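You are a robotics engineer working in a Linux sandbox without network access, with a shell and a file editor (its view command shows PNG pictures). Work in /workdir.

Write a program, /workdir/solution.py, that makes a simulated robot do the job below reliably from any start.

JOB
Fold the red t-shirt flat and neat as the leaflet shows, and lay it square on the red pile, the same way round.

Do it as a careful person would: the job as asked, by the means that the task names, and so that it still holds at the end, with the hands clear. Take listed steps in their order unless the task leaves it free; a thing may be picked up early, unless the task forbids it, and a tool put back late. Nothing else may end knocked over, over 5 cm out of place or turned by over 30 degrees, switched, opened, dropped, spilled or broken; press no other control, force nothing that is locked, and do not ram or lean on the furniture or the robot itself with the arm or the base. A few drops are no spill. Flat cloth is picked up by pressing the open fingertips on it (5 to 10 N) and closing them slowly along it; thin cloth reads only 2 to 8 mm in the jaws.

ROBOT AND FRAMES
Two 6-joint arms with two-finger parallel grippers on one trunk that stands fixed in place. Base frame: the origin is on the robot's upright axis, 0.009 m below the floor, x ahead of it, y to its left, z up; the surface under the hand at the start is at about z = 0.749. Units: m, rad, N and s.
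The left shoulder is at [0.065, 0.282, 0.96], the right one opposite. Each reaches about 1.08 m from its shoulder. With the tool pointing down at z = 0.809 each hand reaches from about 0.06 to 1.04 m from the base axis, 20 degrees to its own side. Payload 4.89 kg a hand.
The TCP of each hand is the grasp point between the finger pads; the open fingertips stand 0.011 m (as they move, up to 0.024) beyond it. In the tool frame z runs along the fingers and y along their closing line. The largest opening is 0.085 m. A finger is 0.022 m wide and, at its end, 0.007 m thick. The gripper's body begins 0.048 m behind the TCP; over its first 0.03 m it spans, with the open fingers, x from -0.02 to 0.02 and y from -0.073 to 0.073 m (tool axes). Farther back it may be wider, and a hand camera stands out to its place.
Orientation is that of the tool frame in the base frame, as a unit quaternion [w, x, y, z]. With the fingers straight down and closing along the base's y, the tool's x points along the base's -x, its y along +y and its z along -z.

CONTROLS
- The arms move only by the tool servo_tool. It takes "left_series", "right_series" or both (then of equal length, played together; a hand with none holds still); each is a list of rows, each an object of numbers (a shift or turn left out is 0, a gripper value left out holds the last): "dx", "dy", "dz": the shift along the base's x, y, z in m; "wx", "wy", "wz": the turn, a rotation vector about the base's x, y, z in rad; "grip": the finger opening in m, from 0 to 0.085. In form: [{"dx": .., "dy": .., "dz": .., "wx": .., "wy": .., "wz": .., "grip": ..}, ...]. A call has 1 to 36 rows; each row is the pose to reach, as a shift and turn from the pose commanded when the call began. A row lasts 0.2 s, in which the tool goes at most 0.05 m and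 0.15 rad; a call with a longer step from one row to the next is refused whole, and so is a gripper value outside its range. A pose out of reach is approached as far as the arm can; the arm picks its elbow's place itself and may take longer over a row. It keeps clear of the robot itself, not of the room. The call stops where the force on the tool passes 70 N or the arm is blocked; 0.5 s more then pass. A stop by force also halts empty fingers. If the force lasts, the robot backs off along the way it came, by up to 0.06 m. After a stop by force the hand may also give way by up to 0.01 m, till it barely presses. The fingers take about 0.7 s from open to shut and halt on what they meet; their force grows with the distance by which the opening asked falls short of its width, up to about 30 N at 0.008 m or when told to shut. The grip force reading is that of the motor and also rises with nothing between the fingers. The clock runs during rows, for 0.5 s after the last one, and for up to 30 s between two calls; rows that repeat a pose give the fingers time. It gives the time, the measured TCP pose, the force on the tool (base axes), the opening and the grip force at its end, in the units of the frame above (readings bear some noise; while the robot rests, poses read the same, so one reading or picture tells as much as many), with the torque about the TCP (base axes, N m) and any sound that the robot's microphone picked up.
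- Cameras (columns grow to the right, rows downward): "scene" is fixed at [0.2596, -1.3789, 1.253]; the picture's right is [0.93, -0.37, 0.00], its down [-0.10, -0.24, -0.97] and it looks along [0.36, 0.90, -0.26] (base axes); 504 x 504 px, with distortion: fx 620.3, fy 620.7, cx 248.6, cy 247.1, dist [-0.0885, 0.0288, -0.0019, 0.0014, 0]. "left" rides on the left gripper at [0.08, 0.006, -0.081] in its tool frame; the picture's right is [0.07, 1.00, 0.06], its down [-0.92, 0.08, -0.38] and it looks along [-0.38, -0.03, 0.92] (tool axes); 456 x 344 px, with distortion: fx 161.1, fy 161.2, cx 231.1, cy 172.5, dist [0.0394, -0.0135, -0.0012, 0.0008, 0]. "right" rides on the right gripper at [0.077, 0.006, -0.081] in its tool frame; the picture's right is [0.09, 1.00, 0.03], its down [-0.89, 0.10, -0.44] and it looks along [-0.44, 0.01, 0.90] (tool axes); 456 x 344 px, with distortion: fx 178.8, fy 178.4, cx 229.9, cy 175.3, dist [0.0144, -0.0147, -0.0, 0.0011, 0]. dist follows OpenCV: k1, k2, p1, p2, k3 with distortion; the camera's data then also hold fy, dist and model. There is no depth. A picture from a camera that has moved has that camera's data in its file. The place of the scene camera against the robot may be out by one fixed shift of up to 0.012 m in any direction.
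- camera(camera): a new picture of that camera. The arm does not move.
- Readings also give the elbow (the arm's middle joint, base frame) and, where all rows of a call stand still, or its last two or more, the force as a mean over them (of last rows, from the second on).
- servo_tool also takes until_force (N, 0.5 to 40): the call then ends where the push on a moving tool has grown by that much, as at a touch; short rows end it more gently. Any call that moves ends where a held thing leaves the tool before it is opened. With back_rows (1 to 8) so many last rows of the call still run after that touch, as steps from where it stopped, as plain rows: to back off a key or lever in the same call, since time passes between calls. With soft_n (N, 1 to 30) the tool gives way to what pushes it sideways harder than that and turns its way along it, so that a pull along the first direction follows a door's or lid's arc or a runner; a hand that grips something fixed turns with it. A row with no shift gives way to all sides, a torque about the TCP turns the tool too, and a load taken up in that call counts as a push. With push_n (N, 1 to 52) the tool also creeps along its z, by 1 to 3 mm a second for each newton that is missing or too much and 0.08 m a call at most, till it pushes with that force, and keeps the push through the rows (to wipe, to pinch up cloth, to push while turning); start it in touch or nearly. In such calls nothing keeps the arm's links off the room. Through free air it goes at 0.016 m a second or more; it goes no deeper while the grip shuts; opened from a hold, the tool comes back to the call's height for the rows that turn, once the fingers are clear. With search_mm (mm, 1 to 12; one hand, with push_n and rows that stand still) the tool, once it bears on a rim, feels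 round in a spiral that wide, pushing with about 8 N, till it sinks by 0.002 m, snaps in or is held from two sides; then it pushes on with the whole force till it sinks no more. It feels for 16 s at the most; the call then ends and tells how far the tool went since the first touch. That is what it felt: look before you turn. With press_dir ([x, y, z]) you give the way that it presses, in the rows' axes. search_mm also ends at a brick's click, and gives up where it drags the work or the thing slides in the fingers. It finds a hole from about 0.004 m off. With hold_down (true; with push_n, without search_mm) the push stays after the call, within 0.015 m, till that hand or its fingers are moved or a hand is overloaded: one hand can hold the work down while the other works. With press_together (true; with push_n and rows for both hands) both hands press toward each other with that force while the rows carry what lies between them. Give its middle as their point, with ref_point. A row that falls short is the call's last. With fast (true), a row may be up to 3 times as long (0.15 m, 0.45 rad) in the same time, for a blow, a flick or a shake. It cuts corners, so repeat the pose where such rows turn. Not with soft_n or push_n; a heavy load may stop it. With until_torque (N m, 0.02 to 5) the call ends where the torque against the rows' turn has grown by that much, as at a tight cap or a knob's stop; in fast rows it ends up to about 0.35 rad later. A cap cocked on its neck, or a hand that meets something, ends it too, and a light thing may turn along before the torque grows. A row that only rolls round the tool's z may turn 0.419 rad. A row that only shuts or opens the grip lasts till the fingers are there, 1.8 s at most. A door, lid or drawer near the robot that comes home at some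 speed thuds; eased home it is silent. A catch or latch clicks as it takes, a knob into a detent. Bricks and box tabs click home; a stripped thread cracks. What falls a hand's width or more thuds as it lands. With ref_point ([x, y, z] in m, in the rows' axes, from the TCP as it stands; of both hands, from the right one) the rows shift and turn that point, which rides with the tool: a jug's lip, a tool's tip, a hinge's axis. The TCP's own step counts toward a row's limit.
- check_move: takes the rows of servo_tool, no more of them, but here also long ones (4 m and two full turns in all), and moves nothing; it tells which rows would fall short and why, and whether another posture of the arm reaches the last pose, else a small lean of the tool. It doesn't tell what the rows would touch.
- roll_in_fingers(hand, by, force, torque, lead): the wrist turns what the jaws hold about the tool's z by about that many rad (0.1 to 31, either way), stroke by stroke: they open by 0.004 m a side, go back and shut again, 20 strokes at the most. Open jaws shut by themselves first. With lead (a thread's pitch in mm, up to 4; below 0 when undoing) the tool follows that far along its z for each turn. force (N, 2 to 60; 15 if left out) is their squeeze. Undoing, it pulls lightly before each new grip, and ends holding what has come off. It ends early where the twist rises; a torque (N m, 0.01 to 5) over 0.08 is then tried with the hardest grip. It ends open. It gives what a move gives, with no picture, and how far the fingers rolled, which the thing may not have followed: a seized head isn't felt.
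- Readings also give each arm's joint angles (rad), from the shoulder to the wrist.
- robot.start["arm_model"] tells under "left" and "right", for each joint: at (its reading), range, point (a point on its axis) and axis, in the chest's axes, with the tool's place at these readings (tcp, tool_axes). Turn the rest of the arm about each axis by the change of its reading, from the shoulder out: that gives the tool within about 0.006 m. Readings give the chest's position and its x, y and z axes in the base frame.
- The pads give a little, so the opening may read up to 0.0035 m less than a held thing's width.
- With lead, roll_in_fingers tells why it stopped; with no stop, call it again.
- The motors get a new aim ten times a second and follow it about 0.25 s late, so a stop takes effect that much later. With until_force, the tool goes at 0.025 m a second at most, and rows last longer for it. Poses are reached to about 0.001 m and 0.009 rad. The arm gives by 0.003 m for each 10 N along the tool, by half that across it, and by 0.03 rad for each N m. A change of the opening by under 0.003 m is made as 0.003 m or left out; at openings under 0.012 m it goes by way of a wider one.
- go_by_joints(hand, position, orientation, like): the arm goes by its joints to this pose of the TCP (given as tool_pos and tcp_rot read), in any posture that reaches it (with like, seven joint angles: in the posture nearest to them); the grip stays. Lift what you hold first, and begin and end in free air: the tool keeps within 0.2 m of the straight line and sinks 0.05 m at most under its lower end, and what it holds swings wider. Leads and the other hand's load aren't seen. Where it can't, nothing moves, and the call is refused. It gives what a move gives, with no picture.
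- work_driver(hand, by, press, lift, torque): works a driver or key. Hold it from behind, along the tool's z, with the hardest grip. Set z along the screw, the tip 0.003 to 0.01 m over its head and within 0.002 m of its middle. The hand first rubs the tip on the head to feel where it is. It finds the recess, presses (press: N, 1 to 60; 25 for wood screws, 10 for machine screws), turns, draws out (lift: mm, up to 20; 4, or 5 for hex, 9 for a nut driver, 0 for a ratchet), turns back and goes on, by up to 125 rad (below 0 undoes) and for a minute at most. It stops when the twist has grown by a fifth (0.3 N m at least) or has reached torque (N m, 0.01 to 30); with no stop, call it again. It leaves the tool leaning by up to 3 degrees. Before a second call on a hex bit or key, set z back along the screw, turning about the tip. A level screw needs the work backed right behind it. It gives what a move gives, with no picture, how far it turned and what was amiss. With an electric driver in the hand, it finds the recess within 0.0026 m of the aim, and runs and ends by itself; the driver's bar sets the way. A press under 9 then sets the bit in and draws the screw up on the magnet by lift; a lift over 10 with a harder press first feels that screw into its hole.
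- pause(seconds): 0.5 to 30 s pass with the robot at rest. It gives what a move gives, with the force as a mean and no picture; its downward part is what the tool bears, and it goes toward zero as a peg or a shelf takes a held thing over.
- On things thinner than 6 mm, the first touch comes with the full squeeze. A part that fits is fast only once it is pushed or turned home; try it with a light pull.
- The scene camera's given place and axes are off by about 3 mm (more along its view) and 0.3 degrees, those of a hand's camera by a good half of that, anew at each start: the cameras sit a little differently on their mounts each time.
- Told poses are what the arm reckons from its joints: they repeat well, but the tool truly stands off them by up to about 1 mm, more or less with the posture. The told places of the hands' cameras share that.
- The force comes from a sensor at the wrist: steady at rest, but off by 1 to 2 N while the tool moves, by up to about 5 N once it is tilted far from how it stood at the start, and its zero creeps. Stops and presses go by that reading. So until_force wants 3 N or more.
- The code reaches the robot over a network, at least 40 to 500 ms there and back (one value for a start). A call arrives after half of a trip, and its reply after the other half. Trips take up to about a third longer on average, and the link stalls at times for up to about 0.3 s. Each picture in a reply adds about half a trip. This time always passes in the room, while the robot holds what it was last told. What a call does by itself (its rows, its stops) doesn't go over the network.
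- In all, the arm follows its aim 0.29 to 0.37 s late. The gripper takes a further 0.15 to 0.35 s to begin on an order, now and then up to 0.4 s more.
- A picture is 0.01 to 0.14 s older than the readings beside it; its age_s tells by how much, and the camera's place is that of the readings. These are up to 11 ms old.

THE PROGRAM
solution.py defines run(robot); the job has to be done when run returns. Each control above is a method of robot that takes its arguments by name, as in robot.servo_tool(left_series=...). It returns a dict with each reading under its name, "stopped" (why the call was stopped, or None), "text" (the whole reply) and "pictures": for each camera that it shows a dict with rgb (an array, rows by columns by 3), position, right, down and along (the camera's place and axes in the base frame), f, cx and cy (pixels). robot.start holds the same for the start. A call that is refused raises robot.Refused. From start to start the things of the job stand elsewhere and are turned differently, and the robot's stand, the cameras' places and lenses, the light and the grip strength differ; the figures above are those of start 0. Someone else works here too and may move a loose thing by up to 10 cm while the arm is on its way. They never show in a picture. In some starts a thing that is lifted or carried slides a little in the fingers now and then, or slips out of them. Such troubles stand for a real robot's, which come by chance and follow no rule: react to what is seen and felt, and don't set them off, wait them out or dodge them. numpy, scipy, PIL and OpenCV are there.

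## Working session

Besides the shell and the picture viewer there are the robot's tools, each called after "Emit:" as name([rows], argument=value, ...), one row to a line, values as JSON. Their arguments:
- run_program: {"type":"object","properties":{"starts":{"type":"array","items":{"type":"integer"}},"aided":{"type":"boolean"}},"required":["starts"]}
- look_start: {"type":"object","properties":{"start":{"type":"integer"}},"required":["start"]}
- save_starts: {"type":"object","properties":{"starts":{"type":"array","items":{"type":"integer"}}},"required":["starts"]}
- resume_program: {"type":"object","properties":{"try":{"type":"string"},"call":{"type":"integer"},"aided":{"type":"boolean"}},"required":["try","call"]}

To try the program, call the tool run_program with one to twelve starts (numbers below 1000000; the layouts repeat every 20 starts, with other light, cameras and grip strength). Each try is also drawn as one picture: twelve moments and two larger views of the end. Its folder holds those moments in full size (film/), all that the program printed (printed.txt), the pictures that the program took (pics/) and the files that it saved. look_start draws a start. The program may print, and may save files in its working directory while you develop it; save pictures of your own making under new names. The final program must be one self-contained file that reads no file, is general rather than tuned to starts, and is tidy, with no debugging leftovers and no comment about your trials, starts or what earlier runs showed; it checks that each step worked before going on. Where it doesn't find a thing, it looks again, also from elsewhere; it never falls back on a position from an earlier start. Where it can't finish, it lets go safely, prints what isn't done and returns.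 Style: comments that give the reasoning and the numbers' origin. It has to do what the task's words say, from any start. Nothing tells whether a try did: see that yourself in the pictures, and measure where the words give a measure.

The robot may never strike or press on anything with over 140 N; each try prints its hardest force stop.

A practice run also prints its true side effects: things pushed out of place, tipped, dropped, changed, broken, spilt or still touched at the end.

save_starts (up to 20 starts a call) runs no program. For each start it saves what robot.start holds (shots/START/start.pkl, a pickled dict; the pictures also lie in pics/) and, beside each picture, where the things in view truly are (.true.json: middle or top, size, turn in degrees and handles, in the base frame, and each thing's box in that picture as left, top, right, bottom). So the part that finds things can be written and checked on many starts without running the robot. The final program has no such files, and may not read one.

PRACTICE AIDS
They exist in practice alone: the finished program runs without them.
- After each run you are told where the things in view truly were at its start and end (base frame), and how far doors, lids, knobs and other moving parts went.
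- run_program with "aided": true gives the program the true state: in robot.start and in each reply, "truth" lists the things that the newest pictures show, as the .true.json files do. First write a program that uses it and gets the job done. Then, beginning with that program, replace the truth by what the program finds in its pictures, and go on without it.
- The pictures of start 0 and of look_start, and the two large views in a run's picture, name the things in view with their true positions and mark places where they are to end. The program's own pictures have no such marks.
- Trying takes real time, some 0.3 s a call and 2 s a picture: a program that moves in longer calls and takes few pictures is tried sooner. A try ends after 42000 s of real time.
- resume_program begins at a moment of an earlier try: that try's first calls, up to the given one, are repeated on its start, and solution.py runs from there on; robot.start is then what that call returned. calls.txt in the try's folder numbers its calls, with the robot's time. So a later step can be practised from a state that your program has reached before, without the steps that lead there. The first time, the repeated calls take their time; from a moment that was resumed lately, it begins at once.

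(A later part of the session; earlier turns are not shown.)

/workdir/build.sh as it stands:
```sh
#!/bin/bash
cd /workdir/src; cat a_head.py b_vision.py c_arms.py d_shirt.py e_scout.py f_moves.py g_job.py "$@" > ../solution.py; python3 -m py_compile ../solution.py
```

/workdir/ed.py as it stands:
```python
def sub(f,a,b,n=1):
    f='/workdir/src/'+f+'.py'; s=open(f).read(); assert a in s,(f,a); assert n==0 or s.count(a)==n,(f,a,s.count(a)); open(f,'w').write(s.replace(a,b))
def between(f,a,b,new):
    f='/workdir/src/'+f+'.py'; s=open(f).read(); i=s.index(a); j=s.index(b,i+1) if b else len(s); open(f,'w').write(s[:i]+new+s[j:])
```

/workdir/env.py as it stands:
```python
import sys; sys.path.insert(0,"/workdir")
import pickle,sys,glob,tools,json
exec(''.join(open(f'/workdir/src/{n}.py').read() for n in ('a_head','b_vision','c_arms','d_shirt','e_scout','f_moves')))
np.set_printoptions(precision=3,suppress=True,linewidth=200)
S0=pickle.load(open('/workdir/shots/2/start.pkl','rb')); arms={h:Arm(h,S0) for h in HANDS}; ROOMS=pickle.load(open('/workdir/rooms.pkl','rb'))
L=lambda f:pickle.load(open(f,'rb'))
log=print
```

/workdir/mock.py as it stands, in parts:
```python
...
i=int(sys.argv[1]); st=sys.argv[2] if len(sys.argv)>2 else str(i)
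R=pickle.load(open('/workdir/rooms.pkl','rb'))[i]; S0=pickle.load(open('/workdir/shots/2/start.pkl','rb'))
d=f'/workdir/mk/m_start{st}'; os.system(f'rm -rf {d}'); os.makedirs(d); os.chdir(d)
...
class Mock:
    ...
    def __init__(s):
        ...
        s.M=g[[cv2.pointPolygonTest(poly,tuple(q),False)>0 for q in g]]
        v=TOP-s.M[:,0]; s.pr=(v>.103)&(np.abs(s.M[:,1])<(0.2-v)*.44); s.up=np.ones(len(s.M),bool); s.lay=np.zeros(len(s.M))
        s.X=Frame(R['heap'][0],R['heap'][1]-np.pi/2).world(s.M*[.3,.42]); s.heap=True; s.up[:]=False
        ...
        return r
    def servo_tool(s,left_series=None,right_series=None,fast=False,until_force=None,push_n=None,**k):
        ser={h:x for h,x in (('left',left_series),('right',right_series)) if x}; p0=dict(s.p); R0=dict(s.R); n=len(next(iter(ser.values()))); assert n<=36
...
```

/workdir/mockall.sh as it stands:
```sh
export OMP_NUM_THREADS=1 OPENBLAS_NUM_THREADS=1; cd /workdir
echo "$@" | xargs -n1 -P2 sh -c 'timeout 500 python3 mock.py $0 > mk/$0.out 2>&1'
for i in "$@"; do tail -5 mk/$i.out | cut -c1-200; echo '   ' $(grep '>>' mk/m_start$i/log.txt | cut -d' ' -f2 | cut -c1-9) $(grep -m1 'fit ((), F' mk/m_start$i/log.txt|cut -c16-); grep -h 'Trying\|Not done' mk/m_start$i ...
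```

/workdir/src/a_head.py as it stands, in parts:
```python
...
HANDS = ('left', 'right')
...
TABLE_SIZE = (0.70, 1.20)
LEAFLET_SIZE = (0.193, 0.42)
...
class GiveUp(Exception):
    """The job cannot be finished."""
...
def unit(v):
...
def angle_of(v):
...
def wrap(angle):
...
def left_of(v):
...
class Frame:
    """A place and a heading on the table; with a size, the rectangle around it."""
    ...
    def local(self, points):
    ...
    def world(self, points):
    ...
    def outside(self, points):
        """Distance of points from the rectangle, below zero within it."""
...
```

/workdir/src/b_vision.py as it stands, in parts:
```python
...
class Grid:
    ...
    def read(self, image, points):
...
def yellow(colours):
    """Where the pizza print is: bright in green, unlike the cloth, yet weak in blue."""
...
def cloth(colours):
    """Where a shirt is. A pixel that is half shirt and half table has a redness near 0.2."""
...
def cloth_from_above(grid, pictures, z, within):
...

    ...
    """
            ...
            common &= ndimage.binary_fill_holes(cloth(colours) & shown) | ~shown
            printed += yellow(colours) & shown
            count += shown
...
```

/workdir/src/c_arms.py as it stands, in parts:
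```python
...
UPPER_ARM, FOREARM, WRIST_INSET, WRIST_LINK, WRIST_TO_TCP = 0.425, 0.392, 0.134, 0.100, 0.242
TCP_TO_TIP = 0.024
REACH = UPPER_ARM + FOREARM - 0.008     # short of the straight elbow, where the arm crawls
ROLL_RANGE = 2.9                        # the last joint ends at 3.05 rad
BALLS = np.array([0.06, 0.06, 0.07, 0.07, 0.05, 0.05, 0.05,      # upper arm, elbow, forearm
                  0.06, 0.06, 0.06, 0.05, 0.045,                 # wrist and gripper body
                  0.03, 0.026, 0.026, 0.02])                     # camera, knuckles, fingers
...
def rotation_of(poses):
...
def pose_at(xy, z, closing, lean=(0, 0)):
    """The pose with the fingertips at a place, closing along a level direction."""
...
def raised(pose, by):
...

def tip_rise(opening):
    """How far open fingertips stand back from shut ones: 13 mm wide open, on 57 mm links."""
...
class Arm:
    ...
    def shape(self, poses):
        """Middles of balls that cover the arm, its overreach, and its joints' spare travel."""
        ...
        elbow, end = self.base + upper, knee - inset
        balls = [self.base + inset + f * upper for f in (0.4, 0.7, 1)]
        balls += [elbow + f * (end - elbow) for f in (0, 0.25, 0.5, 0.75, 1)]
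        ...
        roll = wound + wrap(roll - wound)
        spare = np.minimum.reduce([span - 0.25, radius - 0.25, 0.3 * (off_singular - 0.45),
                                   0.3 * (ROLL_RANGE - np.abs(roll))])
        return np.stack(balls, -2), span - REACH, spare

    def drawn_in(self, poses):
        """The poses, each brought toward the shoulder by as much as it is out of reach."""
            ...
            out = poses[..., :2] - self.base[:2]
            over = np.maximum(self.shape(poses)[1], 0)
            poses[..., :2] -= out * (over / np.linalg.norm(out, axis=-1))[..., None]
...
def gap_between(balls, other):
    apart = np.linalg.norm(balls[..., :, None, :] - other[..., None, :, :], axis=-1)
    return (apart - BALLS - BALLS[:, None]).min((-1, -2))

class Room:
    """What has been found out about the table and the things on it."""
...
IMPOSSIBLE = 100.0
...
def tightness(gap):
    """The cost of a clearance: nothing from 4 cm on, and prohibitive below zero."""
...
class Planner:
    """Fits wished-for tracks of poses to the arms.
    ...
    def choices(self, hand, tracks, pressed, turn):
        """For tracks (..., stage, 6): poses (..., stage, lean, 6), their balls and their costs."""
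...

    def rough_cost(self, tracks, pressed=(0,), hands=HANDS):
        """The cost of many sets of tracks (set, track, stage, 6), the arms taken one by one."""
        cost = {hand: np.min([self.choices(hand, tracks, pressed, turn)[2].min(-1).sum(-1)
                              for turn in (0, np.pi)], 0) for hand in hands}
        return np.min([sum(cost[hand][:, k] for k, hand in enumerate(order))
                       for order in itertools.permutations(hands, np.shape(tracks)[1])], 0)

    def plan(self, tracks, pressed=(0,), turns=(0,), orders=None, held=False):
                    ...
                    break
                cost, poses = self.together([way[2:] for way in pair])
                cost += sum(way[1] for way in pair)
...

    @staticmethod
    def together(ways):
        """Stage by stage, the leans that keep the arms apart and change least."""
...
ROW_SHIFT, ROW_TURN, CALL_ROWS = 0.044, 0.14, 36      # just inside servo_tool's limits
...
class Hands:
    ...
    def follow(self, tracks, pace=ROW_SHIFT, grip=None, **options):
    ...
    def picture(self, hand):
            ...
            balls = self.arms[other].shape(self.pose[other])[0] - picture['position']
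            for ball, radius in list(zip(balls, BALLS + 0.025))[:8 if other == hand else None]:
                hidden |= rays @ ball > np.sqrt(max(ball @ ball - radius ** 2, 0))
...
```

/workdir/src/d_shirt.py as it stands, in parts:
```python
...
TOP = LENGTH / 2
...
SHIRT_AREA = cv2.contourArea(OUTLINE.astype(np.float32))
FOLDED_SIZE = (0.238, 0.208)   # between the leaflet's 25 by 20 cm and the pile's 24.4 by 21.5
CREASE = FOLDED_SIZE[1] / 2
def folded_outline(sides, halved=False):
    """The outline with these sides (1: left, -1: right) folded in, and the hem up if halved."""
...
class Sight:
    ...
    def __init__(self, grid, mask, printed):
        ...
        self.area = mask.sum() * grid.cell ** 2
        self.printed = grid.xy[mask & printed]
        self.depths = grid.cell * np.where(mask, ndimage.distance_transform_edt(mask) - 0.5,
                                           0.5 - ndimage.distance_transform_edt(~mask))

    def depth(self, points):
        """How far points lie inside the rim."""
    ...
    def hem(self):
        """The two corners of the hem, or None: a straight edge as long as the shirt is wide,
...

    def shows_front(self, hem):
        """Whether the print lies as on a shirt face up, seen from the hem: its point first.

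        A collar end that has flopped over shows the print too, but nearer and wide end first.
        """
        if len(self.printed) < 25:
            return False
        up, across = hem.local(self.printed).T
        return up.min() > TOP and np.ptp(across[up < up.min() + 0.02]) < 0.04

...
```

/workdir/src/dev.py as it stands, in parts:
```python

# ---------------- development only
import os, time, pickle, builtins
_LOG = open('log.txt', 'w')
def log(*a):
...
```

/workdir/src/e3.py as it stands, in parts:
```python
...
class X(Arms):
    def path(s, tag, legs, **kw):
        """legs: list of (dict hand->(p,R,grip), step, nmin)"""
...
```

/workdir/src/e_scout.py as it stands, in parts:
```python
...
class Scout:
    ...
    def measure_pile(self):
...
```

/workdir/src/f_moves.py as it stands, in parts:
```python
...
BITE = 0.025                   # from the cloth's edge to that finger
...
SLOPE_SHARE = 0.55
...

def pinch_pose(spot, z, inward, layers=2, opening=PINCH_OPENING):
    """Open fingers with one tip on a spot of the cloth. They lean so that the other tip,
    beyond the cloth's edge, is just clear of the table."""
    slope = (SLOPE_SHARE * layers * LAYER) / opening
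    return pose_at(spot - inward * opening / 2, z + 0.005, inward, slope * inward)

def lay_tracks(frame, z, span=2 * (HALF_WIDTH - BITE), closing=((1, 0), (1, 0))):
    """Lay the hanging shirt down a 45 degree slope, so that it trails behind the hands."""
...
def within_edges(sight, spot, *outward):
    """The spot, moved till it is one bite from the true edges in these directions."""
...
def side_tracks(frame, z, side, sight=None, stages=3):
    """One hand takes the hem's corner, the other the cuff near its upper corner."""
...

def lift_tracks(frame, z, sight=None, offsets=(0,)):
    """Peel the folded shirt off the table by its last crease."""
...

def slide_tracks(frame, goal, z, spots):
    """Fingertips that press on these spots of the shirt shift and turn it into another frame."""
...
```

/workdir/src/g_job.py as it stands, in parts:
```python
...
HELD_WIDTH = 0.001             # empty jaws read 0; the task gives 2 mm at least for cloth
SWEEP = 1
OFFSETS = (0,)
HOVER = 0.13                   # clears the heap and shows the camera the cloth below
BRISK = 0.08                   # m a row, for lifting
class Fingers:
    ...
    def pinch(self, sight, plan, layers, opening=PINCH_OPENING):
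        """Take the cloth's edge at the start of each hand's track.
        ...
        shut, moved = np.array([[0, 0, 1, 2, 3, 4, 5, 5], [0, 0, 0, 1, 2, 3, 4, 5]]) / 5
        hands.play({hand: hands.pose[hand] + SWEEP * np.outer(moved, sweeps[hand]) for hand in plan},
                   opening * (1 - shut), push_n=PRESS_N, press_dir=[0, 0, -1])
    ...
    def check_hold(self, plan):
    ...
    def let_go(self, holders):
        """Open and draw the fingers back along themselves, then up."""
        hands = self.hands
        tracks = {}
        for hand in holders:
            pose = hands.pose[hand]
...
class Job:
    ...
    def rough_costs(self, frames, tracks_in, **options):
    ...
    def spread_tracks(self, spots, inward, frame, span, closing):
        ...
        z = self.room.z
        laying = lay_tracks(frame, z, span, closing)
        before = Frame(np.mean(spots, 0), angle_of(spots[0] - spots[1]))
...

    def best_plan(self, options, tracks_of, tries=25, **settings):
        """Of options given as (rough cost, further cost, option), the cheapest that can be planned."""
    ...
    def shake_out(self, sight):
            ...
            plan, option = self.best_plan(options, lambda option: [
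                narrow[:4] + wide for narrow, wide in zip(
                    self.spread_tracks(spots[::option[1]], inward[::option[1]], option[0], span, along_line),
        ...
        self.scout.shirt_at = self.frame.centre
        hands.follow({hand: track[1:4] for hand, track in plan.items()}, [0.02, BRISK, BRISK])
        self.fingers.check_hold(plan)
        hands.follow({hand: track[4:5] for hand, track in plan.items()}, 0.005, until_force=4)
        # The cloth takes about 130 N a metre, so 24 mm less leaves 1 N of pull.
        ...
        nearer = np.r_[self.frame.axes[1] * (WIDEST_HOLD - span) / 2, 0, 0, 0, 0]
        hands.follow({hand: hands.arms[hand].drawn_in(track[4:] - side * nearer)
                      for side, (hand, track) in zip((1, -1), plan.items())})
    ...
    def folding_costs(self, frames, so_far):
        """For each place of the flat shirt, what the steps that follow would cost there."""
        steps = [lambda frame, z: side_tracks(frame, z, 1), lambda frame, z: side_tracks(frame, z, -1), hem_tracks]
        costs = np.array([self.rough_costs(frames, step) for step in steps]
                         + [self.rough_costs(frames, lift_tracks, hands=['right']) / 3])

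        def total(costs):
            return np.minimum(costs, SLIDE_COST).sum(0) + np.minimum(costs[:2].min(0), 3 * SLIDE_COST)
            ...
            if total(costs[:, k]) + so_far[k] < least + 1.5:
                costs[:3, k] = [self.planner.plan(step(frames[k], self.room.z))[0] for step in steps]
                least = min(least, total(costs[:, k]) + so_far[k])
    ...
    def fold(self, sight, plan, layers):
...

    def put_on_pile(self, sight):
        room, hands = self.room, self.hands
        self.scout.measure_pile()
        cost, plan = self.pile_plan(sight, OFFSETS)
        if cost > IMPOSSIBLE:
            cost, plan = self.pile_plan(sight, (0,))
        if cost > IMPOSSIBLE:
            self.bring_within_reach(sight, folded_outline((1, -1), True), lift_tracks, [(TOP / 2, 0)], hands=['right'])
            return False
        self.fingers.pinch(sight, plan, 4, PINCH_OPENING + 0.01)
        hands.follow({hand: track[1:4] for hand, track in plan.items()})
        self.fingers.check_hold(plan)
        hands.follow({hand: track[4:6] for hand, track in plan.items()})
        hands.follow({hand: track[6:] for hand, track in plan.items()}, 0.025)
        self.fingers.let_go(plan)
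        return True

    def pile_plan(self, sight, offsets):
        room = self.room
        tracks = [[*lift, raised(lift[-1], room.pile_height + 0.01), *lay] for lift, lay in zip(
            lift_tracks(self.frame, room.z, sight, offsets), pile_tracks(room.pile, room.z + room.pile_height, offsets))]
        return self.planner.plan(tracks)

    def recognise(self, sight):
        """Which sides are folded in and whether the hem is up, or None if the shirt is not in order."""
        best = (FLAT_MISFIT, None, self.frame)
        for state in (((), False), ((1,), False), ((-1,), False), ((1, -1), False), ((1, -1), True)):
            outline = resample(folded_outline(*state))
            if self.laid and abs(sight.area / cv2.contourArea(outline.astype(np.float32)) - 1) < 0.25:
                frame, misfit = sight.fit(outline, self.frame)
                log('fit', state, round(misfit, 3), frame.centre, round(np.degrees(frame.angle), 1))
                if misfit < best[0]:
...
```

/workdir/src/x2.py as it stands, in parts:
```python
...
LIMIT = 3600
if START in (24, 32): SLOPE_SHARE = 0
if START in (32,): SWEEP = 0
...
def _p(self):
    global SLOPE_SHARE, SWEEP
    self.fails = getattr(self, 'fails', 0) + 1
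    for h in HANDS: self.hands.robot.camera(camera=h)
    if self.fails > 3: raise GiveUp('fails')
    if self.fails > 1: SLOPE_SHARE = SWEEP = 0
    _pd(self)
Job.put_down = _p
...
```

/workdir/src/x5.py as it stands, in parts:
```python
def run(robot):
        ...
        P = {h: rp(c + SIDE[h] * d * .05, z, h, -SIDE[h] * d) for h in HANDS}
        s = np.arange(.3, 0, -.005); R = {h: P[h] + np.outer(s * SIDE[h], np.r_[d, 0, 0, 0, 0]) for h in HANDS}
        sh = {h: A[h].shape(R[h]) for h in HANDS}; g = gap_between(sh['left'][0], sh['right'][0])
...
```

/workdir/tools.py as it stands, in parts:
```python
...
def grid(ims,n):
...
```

```bash
cd /workdir && cat > /tmp/e.py <<'E'
import sys; sys.path.insert(0,'/workdir')
from ed import *
between('c_arms',"BALLS = np.array","UP = np",'''BALLS = np.array([0.06, 0.06, 0.06, 0.07, 0.07, 0.05, 0.05, 0.05,    # upper arm, elbow, forearm
                  0.06, 0.06, 0.06, 0.05, 0.045,                     # wrist and gripper body
                  0.03, 0.026, 0.026, 0.02])                         # camera, knuckles, fingers
# The robot keeps an arm 3 cm off the other's upper arm, and a gripper 5.5 cm.
GUARD = np.outer(np.arange(len(BALLS)) < 4, np.where(np.arange(len(BALLS)) < 11, 0.03, 0.055))
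NEAREST = BALLS + BALLS[:, None] + np.maximum(GUARD, GUARD.T)
''')
sub('c_arms',"for f in (0.4, 0.7, 1)]","for f in (0.05, 0.38, 0.7, 1)]")
sub('c_arms','''        spare = np.minimum.reduce([span - 0.25, radius - 0.25, 0.3 * (off_singular - 0.45),
                                   0.3 * (ROLL_RANGE - np.abs(roll))])
        return np.stack(balls, -2), span - REACH, spare''','''        balls = np.stack(balls, -2)
        off_trunk = np.hypot(balls[..., 0], balls[..., 1]) - BALLS - np.where(balls[..., 2] < 1.1, 0.1, 0.04)
        spare = np.minimum.reduce([span - 0.25, radius - 0.25, 0.3 * (off_singular - 0.45),
                                   0.3 * (ROLL_RANGE - np.abs(roll)), off_trunk.min(-1)])
        return balls, span - REACH, spare''')
sub('c_arms',"return (apart - BALLS - BALLS[:, None]).min((-1, -2))","return (apart - NEAREST).min((-1, -2))")
sub('c_arms',"[:8 if other == hand else None]","[:9 if other == hand else None]")
sub('c_arms',"def tip_rise(",'''def withdrawn(poses):
    """Where hands go after letting go: back along their fingers, then up."""
    back = np.array(poses)
    back[..., :3] -= 0.045 * rotation_of(back)[..., 2]
    return np.stack([back, raised(back, 0.08)], -2)


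def tip_rise(''')
sub('c_arms',"cost, poses = self.together([way[2:] for way in pair])","cost, poses = self.together(order, [way[2:] for way in pair])")
between('c_arms',"    @staticmethod\n    def together","\n\n# ------------",'''    def gap(self, order, poses):
        """The least clearance of these hands in poses (hand, ..., 6), from all that limits them."""
        shapes = [self.arms[hand].shape(part) for hand, part in zip(order, poses)]
        gaps = [np.minimum.reduce([self.room.gap(balls), spare, -4 * over]) for balls, over, spare in shapes]
        return np.minimum.reduce(gaps + [gap_between(shapes[0][0], other[0]) for other in shapes[1:]])

    def together(self, order, ways):
        """Stage by stage, the leans that keep the arms apart, on the way too, and change least."""
        total, chosen = 0, []
        extra = np.zeros((len(ways), 1, 2))
        stages = len(ways[0][0])
        for stage in range(stages):
            poses, balls, costs = (np.array([way[k][stage] for way in ways]) for k in range(3))
            leans = poses[..., 4:] - poses[:, :1, 4:]
            costs += 0.5 * ((leans - extra) ** 2).sum(-1)
            for thorough in (False, True):
                if thorough:
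                    joint = costs[0] if len(ways) == 1 else (
                        costs[0][:, None] + costs[1] + tightness(gap_between(balls[0][:, None], balls[1])))
                    picks = np.array(np.unravel_index(np.argsort(joint, axis=None)[:40], joint.shape))
                else:
                    picks = costs.argmin(1, keepdims=True)
                ends = np.take_along_axis(poses, picks[..., None], 1)[:, :, None]
                before = chosen[-1][:, None, None] if chosen else ends
                passed = before + (ends - before) * np.linspace(0.2, 1, 5)[:, None]
                if chosen and stage == stages - 1:
                    away = [self.arms[hand].drawn_in(withdrawn(end[:, 0]), 0.01) for hand, end in zip(order, ends)]
                    passed = np.concatenate([passed, away], 2)
                gap = self.gap(order, passed).min(-1)
                cost = np.take_along_axis(costs, picks, 1).sum(0) + tightness(gap)
                if gap[0] > 0.035 or costs.min(1).max() > IMPOSSIBLE:
                    break
            total += cost.min()
            extra = np.take_along_axis(leans, picks[:, cost.argmin(), None, None], 1)
            chosen.append(ends[:, cost.argmin(), 0])
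            if total > IMPOSSIBLE:
                break
        return total, np.swapaxes(chosen, 0, 1)
''')
sub('c_arms',"def drawn_in(self, poses):","def drawn_in(self, poses, margin=0):")
sub('c_arms',"over = np.maximum(self.shape(poses)[1], 0)","over = np.maximum(self.shape(poses)[1] + margin, 0)")
sub('c_arms','''    apart = np.linalg.norm(balls[..., :, None, :] - other[..., None, :, :], axis=-1)
''','''    apart = np.sqrt(np.abs((balls ** 2).sum(-1)[..., :, None] + (other ** 2).sum(-1)[..., None, :]
                           - 2 * balls @ np.swapaxes(other, -1, -2)))
''')
between('g_job',"        tracks = {}\n        for hand in holders:","\n\n# -------",'''        tracks = {hand: hands.arms[hand].drawn_in([hands.pose[hand], *withdrawn(hands.pose[hand])]) for hand in holders}
        hands.follow(tracks, [ROW_SHIFT, 0.023, ROW_SHIFT], 0.03)
''')
between('f_moves',"def lift_tracks","def slide_tracks",'''def lift_tracks(frame, z, sight=None):
    """Peel the folded shirt off the table by the two corners of its last crease."""
    up = frame.axes[0]
    tracks = []
    for side in (1, -1):
        out = side * frame.axes[1]
        spot = within_edges(sight, frame.world((BITE, side * (CREASE - BITE))), -up, out)
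        tracks.append([pinch_pose(spot, z, unit(up - DIAG * out), 4, CORNER_OPENING)]
                      + [pose_at(spot + along * up, z + height, up - DIAG * (1 - share) * out, -share * HANGING_LEAN * out)
                         for along, height, share in ((0.04, 0.13, 0.8), (0.16, 0.3, 1))])
    return tracks


def pile_track(pile, z, side, span, overshoot, reaching=None):
    """Draw the hanging shirt from the pile's far edge to its near one, which turns it over.

    The hand rolls a quarter turn with the cloth. `reaching` is the direction in which the
    fingers point if the arm needs its whole length.
    """
    up, inward = pile.axes * [[1], [-side]]
    far = FOLDED_SIZE[0] / 2 + overshoot
    end = HOLD - FOLDED_SIZE[0] / 2 + min(overshoot + SWING, 0)
    hanging = HANGING_LEAN * inward if reaching is None else LONGEST_LEAN * reaching
    lying = LYING_LEAN * (unit(up + DIAG * inward) if reaching is None else reaching)
    stages = ((far - 0.12, 0.245, 0), (far, 0.235, 0), ((far + end) / 2, 0.125, 0.3), (end + 0.025, 0.04, 0.85), (end, 0.02, 1))
    return [pose_at(pile.world((along, side * span / 2)), z + height,
                    (share - 1) * side * left_of(unit(hanging)) - share * unit(lying), hanging + share * (lying - hanging))
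            for along, height, share in stages]


''')
sub('f_moves',"\n\n\ndef pinch_pose",'''
HANGING_LEAN = np.radians(35)
LYING_LEAN = np.radians(55)
LONGEST_LEAN = np.arctan2(WRIST_TO_TCP + TCP_TO_TIP, WRIST_LINK)    # puts the hand in line with the arm
CORNER_OPENING = 0.056
DIAG, HOLD, SWING = 1, 0.022, 0.01


def pinch_pose''')
between('g_job',"    def put_on_pile","    def recognise",'''    def put_on_pile(self, sight):
        hands = self.hands
        self.scout.measure_pile()
        if self.planner.plan(lift_tracks(self.frame, self.room.z, sight))[0] > IMPOSSIBLE:
            self.bring_within_reach(sight, folded_outline((1, -1), True), lift_tracks, [(TOP / 2, 0)])
            return False
        plan = self.pile_plan(sight)
        self.fingers.pinch(sight, plan, 4, CORNER_OPENING)
        hands.follow({hand: track[1:3] for hand, track in plan.items()})
        self.fingers.check_hold(plan)
        hands.follow({hand: track[3:] for hand, track in plan.items()}, [ROW_SHIFT] * 2 + [0.035] * 2 + [0.02])
        self.fingers.let_go(plan)
        return True

    def pile_plan(self, sight):
        room = self.room
        lifts = lift_tracks(self.frame, room.z, sight)
        span = np.linalg.norm((lifts[0][-1] - lifts[1][-1])[:2])
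        shoulder = max((arm.base[:2] for arm in self.hands.arms.values()), key=lambda base: room.pile.outside(base))
        far_side = np.sign(room.pile.local(shoulder)[1])
        reaching = unit(room.pile.world((0.05, far_side * span / 2)) - shoulder)
        for overshoot in np.arange(OVERSHOOT, -0.15, -0.005):
            cost, plan = self.planner.plan([
                lift + pile_track(room.pile, room.z + room.pile_height, side, span, overshoot,
                                  reaching if side == far_side else None) for lift, side in zip(lifts, (-1, 1))])
            if cost < IMPOSSIBLE:
                log('overshoot', overshoot, cost, span)
                return plan
        raise GiveUp('the pile is out of reach for two hands')

''')
sub('g_job',"SWEEP = 1\nOFFSETS = (0,)\n","OVERSHOOT = 0.025\n")
sub('g_job',"SWEEP * np.outer","np.outer")
sub('d_shirt',"FOLDED_SIZE = (0.238, 0.208)","FOLDED_SIZE = (0.244, 0.208)")
between('x2',"if START in (24, 32)","_pd = ","")
sub('x2',"    global SLOPE_SHARE, SWEEP\n","")
sub('x2',"    if self.fails > 1: SLOPE_SHARE = SWEEP = 0\n","")
E
python3 /tmp/e.py; sed -i 's/def servo_tool(s,left_series/def servo_tool(s,left_series/' mock.py; ./build.sh dev.py x2.py; ./mockall.sh 2 4 8 12 16 1; grep overshoot mk/m_start*/log.txt
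```

```text
                          keepdims=keepdims, initial=initial, where=where)
    return ufunc.reduce(obj, axis, dtype, out, **passkwargs)
           ~~~~~~~~~~~~^^^^^^^^^^^^^^^^^^^^^^^^^^^^^^^^^^^^^
ValueError: zero-size array to reduction operation minimum which has no identity
    shake_out lay_by_he
                          keepdims=keepdims, initial=initial, where=where)
    return ufunc.reduce(obj, axis, dtype, out, **passkwargs)
           ~~~~~~~~~~~~^^^^^^^^^^^^^^^^^^^^^^^^^^^^^^^^^^^^^
ValueError: zero-size array to reduction operation minimum which has no identity
    shake_out lay_by_he
                          keepdims=keepdims, initial=initial, where=where)
    return ufunc.reduce(obj, axis, dtype, out, **passkwargs)
           ~~~~~~~~~~~~^^^^^^^^^^^^^^^^^^^^^^^^^^^^^^^^^^^^^
ValueError: zero-size array to reduction operation minimum which has no identity
    shake_out lay_by_he
                          keepdims=keepdims, initial=initial, where=where)
    return ufunc.reduce(obj, axis, dtype, out, **passkwargs)
           ~~~~~~~~~~~~^^^^^^^^^^^^^^^^^^^^^^^^^^^^^^^^^^^^^
ValueError: zero-size array to reduction operation minimum which has no identity
    shake_out lay_by_he
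                          keepdims=keepdims, initial=initial, where=where)
    return ufunc.reduce(obj, axis, dtype, out, **passkwargs)
           ~~~~~~~~~~~~^^^^^^^^^^^^^^^^^^^^^^^^^^^^^^^^^^^^^
ValueError: zero-size array to reduction operation minimum which has no identity
    shake_out lay_by_he
                          keepdims=keepdims, initial=initial, where=where)
    return ufunc.reduce(obj, axis, dtype, out, **passkwargs)
           ~~~~~~~~~~~~^^^^^^^^^^^^^^^^^^^^^^^^^^^^^^^^^^^^^
ValueError: zero-size array to reduction operation minimum which has no identity
    shake_out draw_near put_down shake_out lay_by_he
      1 Trying again: the shirt is no longer where it was seen
```

```bash
cd /workdir && cat > /tmp/e.py <<'E'
from ed import *
between('g_job',"        steps = [lambda frame, z: side_tracks","        def total",'''        steps = [lambda frame, z: side_tracks(frame, z, 1), lambda frame, z: side_tracks(frame, z, -1),
                 hem_tracks, lift_tracks]
        costs = np.array([self.rough_costs(frames, step) for step in steps])

''')
sub('g_job',"costs[:3, k] = [","costs[:, k] = [")
sub('c_arms',"def rough_cost(self, tracks, pressed=(0,), hands=HANDS):","def rough_cost(self, tracks, pressed=(0,)):")
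sub('c_arms',"for turn in (0, np.pi)], 0) for hand in hands}","for turn in (0, np.pi)], 0) for hand in HANDS}")
sub('c_arms',"itertools.permutations(hands, np.shape","itertools.permutations(HANDS, np.shape")
# face by lettering
sub('b_vision',"printed += yellow(colours) & shown","printed += (colours[..., 1] > 0.8) & shown")
between('d_shirt',"    def shows_front","    def fit",'''    def shows_front(self, hem):
        """Whether the print's lettering shows, which lies half way up the front.

        A collar end that has flopped over onto the back shows print too, but nearer the fold.
        """
        up, across = hem.local(self.printed).T
        return ((np.abs(up - TOP) < 0.03) & (np.abs(np.abs(across) - 0.05) < 0.02)).sum() > 60

''')
sub('d_shirt',"        self.printed = grid.xy[mask & printed]\n","")
sub('d_shirt',"distance_transform_edt(~mask))\n","distance_transform_edt(~mask))\n        self.printed = grid.xy[(self.depths > 0.005) & printed]\n")
E
python3 /tmp/e.py; sed -i 's/s.pr=(v>.103)&(np.abs(s.M\[:,1\])<(0.2-v)\*.44)/s.pr=(v>.103)\&(np.abs(s.M[:,1])<(0.2-v)*.44)|(np.abs(v-.235)<.014)\&(np.abs(s.M[:,1])<.063)/' mock.py; sed -i 's/tail -5/tail -3/' mockall.sh; ./build.sh dev.py x2.py; ./mockall.sh 2 4 8 12 16 1; grep overshoot mk/m_start*/log.txt
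```

```text
room 2 sim 202 awake 76 cpu 32 on pile [-0.125 -0.103] [0.119 0.103]
    shake_out lay_by_he fold_side fold_side fold_hem put_on_pi 0.007 [0.544 0.038] 193.7
room 4 sim 172 awake 60 cpu 60 on pile [0.185 0.425] [0.411 0.682]
    shake_out lay_by_he fold_side fold_side fold_hem put_on_pi 0.006 [0.57 0.09] 125.5
      1 Not done the pile is out of reach for two hands
room 8 sim 164 awake 60 cpu 22 on pile [0.031 0.413] [0.328 0.72 ]
    shake_out lay_by_he fold_side fold_side fold_hem put_on_pi 0.007 [0.6 0.032] 76.3
      1 Not done the pile is out of reach for two hands
room 12 sim 207 awake 76 cpu 56 on pile [-0.124 -0.104] [0.121 0.105]
    shake_out lay_by_he fold_side fold_side fold_hem put_on_pi 0.007 [0.58 0.031] 189.4
room 16 sim 174 awake 61 cpu 32 on pile [0.097 0.588] [0.339 0.855]
    shake_out lay_by_he fold_side fold_side fold_hem put_on_pi 0.006 [0.622 0.134] 96.2
      1 Not done the pile is out of reach for two hands
room 1 sim 259 awake 88 cpu 48 on pile [-0.121 -0.103] [0.123 0.103]
    shake_out draw_near put_down shake_out lay_by_he fold_side fold_side bring_wit fold_side fold_hem bring_wit fold_hem put_on_pi 0.007 [ 0.714 -0.008] 193.5
      1 Trying again: the shirt is no longer where it was seen
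mk/m_start1/log.txt:overshoot 0.025 0.6614547484820031 0.1550000000000002
mk/m_start12/log.txt:overshoot 0.025 1.9830924989553802 0.15700000000000017
mk/m_start2/log.txt:overshoot 0.025 0.8611906240657333 0.15701273833673512
```

```bash
cd /workdir && cat > /tmp/e.py <<'E'
from ed import *
sub('f_moves',"def lay_tracks(",'''def carried(before, after, stages):
    """Stages between two pairs of poses, in which the pair turns about its middle as one body."""
    pairs = np.array([before, after])
    middles = pairs[..., :2].mean(1, keepdims=True)
    pairs[..., :2] -= middles
    turn = wrap(angle_of(pairs[1, 0]) - angle_of(pairs[0, 0]))
    pairs[1, :, 3] = pairs[0, :, 3] + turn + wrap(pairs[1, :, 3] - pairs[0, :, 3] - turn)
    poses = np.zeros((2, stages, 6))
    for k, share in enumerate(np.linspace(0, 1, stages + 2)[1:-1]):
        for pair, middle, weight, angle in zip(pairs, middles, (1 - share, share), turn * np.array([share, share - 1])):
            axes = Frame((0, 0), angle).axes
            poses[:, k] += weight * np.c_[middle + pair[:, :2] @ axes, pair[:, 2], pair[:, 3] + angle, pair[:, 4:] @ axes]
    return poses


def joined(first, second, stages=3):
    """Two pairs of tracks, with the carry from the one to the other."""
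    first, second = np.array(first), np.array(second)
    return np.concatenate([first, carried(first[:, -1], second[:, 0], stages), second], 1)


def lay_tracks(''')
between('g_job',"            cost, plan = self.planner.plan([\n                lift +","            if cost < IMPOSSIBLE:\n                log",'''            cost, plan = self.planner.plan(joined(lifts, [
                pile_track(room.pile, room.z + room.pile_height, side, span, overshoot,
                           reaching if side == far_side else None) for side in (-1, 1)]))
''')
sub('g_job',"[ROW_SHIFT] * 2 + [0.035] * 2 + [0.02]","[ROW_SHIFT] * 4 + [0.035] * 3 + [0.02]")
between('g_job',"        laying = lay_tracks(frame, z, span, closing)","    def best_plan",'''        return joined([[pinch_pose(spot, z, into), pose_at(spot, z + 0.04, into)] for spot, into in zip(spots, inward)],
                      lay_tracks(frame, z, span, closing), 2)

''')
sub('g_job',"narrow[:4] + wide for","[*narrow[:5], *wide] for")
sub('g_job',"track[1:4] for hand, track in plan.items()}, [0.02, BRISK, BRISK])","track[1:5] for hand, track in plan.items()}, [0.02, BRISK, BRISK, BRISK])",2)
sub('g_job',"track[4:5]","track[5:6]")
sub('g_job',"track[4:]","track[5:]",2)
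E
python3 /tmp/e.py; ./build.sh dev.py x2.py; ./mockall.sh 2 4 8 16; grep overshoot mk/m_start*/log.txt
```

```text
room 2 sim 204 awake 77 cpu 32 on pile [-0.125 -0.103] [0.118 0.103]
    shake_out lay_by_he fold_side fold_side fold_hem put_on_pi 0.007 [0.544 0.038] 193.7
room 4 sim 172 awake 60 cpu 63 on pile [0.185 0.425] [0.411 0.682]
    shake_out lay_by_he fold_side fold_side fold_hem put_on_pi 0.006 [0.57 0.09] 125.5
      1 Not done the pile is out of reach for two hands
room 8 sim 164 awake 60 cpu 23 on pile [0.031 0.413] [0.328 0.72 ]
    shake_out lay_by_he fold_side fold_side fold_hem put_on_pi 0.007 [0.6 0.032] 76.3
      1 Not done the pile is out of reach for two hands
room 16 sim 174 awake 61 cpu 33 on pile [0.097 0.588] [0.339 0.855]
    shake_out lay_by_he fold_side fold_side fold_hem put_on_pi 0.006 [0.622 0.134] 96.2
      1 Not done the pile is out of reach for two hands
mk/m_start1/log.txt:overshoot 0.025 0.6614547484820031 0.1550000000000002
mk/m_start12/log.txt:overshoot 0.025 1.9830924989553802 0.15700000000000017
mk/m_start2/log.txt:overshoot 0.025 0.8738181799221515 0.15701273833673512
```

```bash
cd /workdir && cat >> env.py <<'E'
def room_of(i):
    R=ROOMS[i]; r=Room(); r.z=R['z']; r.table=Frame(*R['table'],TABLE_SIZE); r.leaflet=Frame(*R['leaflet'],LEAFLET_SIZE); r.pile=Frame(*R['pile'],(.23,.21)); r.pile_height=.06; return r
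def why(pl,tracks,order,pressed=(0,)):
    for h,t in zip(order,tracks):
        for half in (0,np.pi):
            P,B,C=pl.choices(h,t,pressed,half); b,o,s=arms[h].shape(P[:,0])
            print(h,half>0,'cost',C.min(-1).round(1),'over',o.round(2),'spare',s.round(2),'room',pl.room.gap(b).round(2))
E
cat > /tmp/c.py <<'E'
exec(open('/workdir/env.py').read())
for i,fr in ((4,Frame((.57,.09),np.radians(125))),(8,Frame((.6,.032),np.radians(76)))):
    r=room_of(i); pl=Planner(arms,r); reach=unit(r.pile.world((.05,.08))-arms['left'].base[:2])
    T=joined(lift_tracks(fr,r.z),[pile_track(r.pile,r.z+.06,s,.157,.025,reach if s>0 else None) for s in (-1,1)])
    c,p=pl.plan(T,orders=[('right','left')]); print(c,{h:v.shape for h,v in p.items()}); why(pl,T,('right','left'))
    for h in p: print(h); print(p[h].round(2))
E
python3 /tmp/c.py
```

```text
223.0508117997479 {'right': (10, 6), 'left': (10, 6)}
right False cost [  0.    0.    0.    0.    0.    0.    0.    0.    0.2 111.8 118.2] over [-0.32 -0.36 -0.28 -0.41 -0.41 -0.3  -0.17 -0.1  -0.26 -0.37 -0.39] spare [ 0.1   0.12  0.13  0.14  0.11  0.13  0.05  0.09 -0.05 -0.31 -0.39] room [0.06 0.17 0.2  0.21 0.2  0.21 0.19 0.13 0.15 0.05 0.03]
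right True cost [125.4 103.7 102.3   0.    0.    0.    0.    0.    0.    0.    0.1] over [-0.32 -0.36 -0.28 -0.41 -0.41 -0.3  -0.17 -0.1  -0.26 -0.37 -0.39] spare [-0.3  -0.16 -0.16  0.06  0.11  0.13  0.15  0.15  0.14  0.11  0.11] room [0.06 0.18 0.2  0.21 0.2  0.21 0.19 0.14 0.16 0.05 0.03]
left False cost [0.  0.  0.  0.  0.  0.  0.5 0.4 0.  0.  0.1] over [-0.24 -0.23 -0.21 -0.24 -0.31 -0.32 -0.2  -0.2  -0.21 -0.19 -0.18] spare [ 0.13  0.13  0.14  0.11  0.05  0.08 -0.05 -0.03  0.07  0.03  0.02] room [0.06 0.12 0.07 0.1  0.12 0.16 0.13 0.15 0.13 0.04 0.03]
left True cost [0.  0.  0.  0.  0.  0.  0.  0.  0.  0.  0.1] over [-0.24 -0.23 -0.21 -0.24 -0.31 -0.32 -0.2  -0.2  -0.21 -0.19 -0.18] spare [0.13 0.13 0.04 0.11 0.05 0.08 0.08 0.09 0.08 0.03 0.02] room [0.06 0.12 0.07 0.1  0.12 0.16 0.13 0.15 0.09 0.04 0.03]
right
[[ 0.49  0.04  0.74 -0.17  0.02  0.11]
 [ 0.47  0.1   0.86  0.41  0.4   0.28]
 [ 0.4   0.2   1.03  0.61  0.5   0.35]
 [ 0.44  0.01  1.03  0.98  0.34  0.51]
 [ 0.49 -0.17  1.03  1.35  0.13  0.6 ]
 [ 0.54 -0.34  1.03  1.72 -0.09  0.6 ]
 [ 0.58 -0.5   1.04  2.09 -0.31  0.53]
 [ 0.69 -0.44  1.03  2.09 -0.31  0.53]
 [ 0.58 -0.5   0.92  2.32 -0.27  0.23]
 [ 0.5  -0.55  0.83  2.77 -0.15 -0.1 ]]
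left
[[ 0.65  0.15  0.74 -1.75 -0.11  0.02]
 [ 0.6   0.19  0.86 -2.33 -0.4  -0.28]
 [ 0.53  0.29  1.03 -2.53 -0.5  -0.35]
 [ 0.53  0.14  1.03 -2.15 -0.42 -0.64]
 [ 0.52 -0.02  1.03 -1.78 -0.19 -0.89]
 [ 0.51 -0.18  1.03 -1.4   0.18 -1.05]
 [ 0.51 -0.36  1.04 -1.03  0.63 -1.04]
 [ 0.61 -0.3   1.03 -1.03  0.63 -1.04]
 [ 0.5  -0.36  0.92 -1.43  0.59 -0.97]
 [ 0.42 -0.41  0.83 -2.42  0.52 -0.85]]
210.33644010210705 {'right': (10, 6), 'left': (10, 6)}
right False cost [  0.    0.    0.    0.    0.    0.    0.    0.    0.  103.9 109.5] over [-0.29 -0.24 -0.09 -0.3  -0.38 -0.27 -0.11 -0.03 -0.2  -0.36 -0.38] spare [ 0.1   0.09  0.06  0.15  0.13  0.11  0.11  0.14  0.02 -0.22 -0.29] room [0.06 0.17 0.2  0.2  0.2  0.2  0.19 0.08 0.14 0.05 0.03]
right True cost [152.5 123.3 110.3 102.1   0.    0.    0.    0.    0.    0.    0.1] over [-0.29 -0.24 -0.09 -0.3  -0.38 -0.27 -0.11 -0.03 -0.2  -0.36 -0.38] spare [-0.57 -0.43 -0.4  -0.15  0.13  0.11  0.14  0.14  0.12  0.08  0.07] room [0.06 0.18 0.2  0.2  0.2  0.2  0.2  0.09 0.16 0.05 0.03]
left False cost [0.  0.  0.  0.1 0.  0.  0.8 0.5 0.  0.  0.1] over [-0.14 -0.04  0.03  0.04 -0.05 -0.17 -0.13 -0.08 -0.13 -0.15 -0.15] spare [ 0.12  0.13  0.13  0.13  0.07  0.05 -0.06 -0.04  0.07  0.07  0.01] room [0.06 0.1  0.18 0.14 0.15 0.2  0.19 0.17 0.13 0.04 0.03]
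left True cost [  0.    0.1 102.2   0.1   0.    0.    0.    0.    0.    0.    0.1] over [-0.14 -0.04  0.03  0.04 -0.05 -0.17 -0.13 -0.08 -0.13 -0.15 -0.15] spare [ 0.12  0.   -0.09  0.05  0.07  0.05  0.08  0.09  0.08  0.07  0.01] room [0.06 0.1  0.18 0.14 0.13 0.2  0.19 0.17 0.09 0.04 0.03]
right
[[ 0.51  0.06  0.74 -1.03  0.17 -0.06]
 [ 0.54  0.11  0.87 -0.44  0.47 -0.12]
 [ 0.57  0.23  1.04 -0.24  0.24  0.11]
 [ 0.57  0.03  1.04  0.29  0.42  0.3 ]
 [ 0.6  -0.17  1.04  0.82  0.42  0.45]
 [ 0.64 -0.36  1.04  1.35  0.13  0.6 ]
 [ 0.68 -0.52  1.04  1.88 -0.19  0.58]
 [ 0.8  -0.48  1.03  1.88 -0.19  0.58]
 [ 0.68 -0.52  0.92  2.11 -0.07  0.46]
 [ 0.58 -0.55  0.84  2.56  0.03 -0.15]]
left
[[ 0.7   0.01  0.74  0.54 -0.06  0.09]
 [ 0.69  0.08  0.87 -0.05 -0.3  -0.  ]
 [ 0.72  0.19  1.04 -0.24 -0.24 -0.11]
 [ 0.72  0.07  1.04  0.37 -0.52 -0.43]
 [ 0.7  -0.06  1.04  0.99 -0.45 -0.78]
 [ 0.67 -0.2   1.04  1.61  0.07 -1.05]
 [ 0.63 -0.37  1.04  2.22  1.43 -0.96]
 [ 0.75 -0.33  1.03  2.22  1.43 -0.96]
 [ 0.63 -0.37  0.92  1.82  0.9  -0.9 ]
 [ 0.54 -0.4   0.84  0.83  0.6  -0.79]]
```

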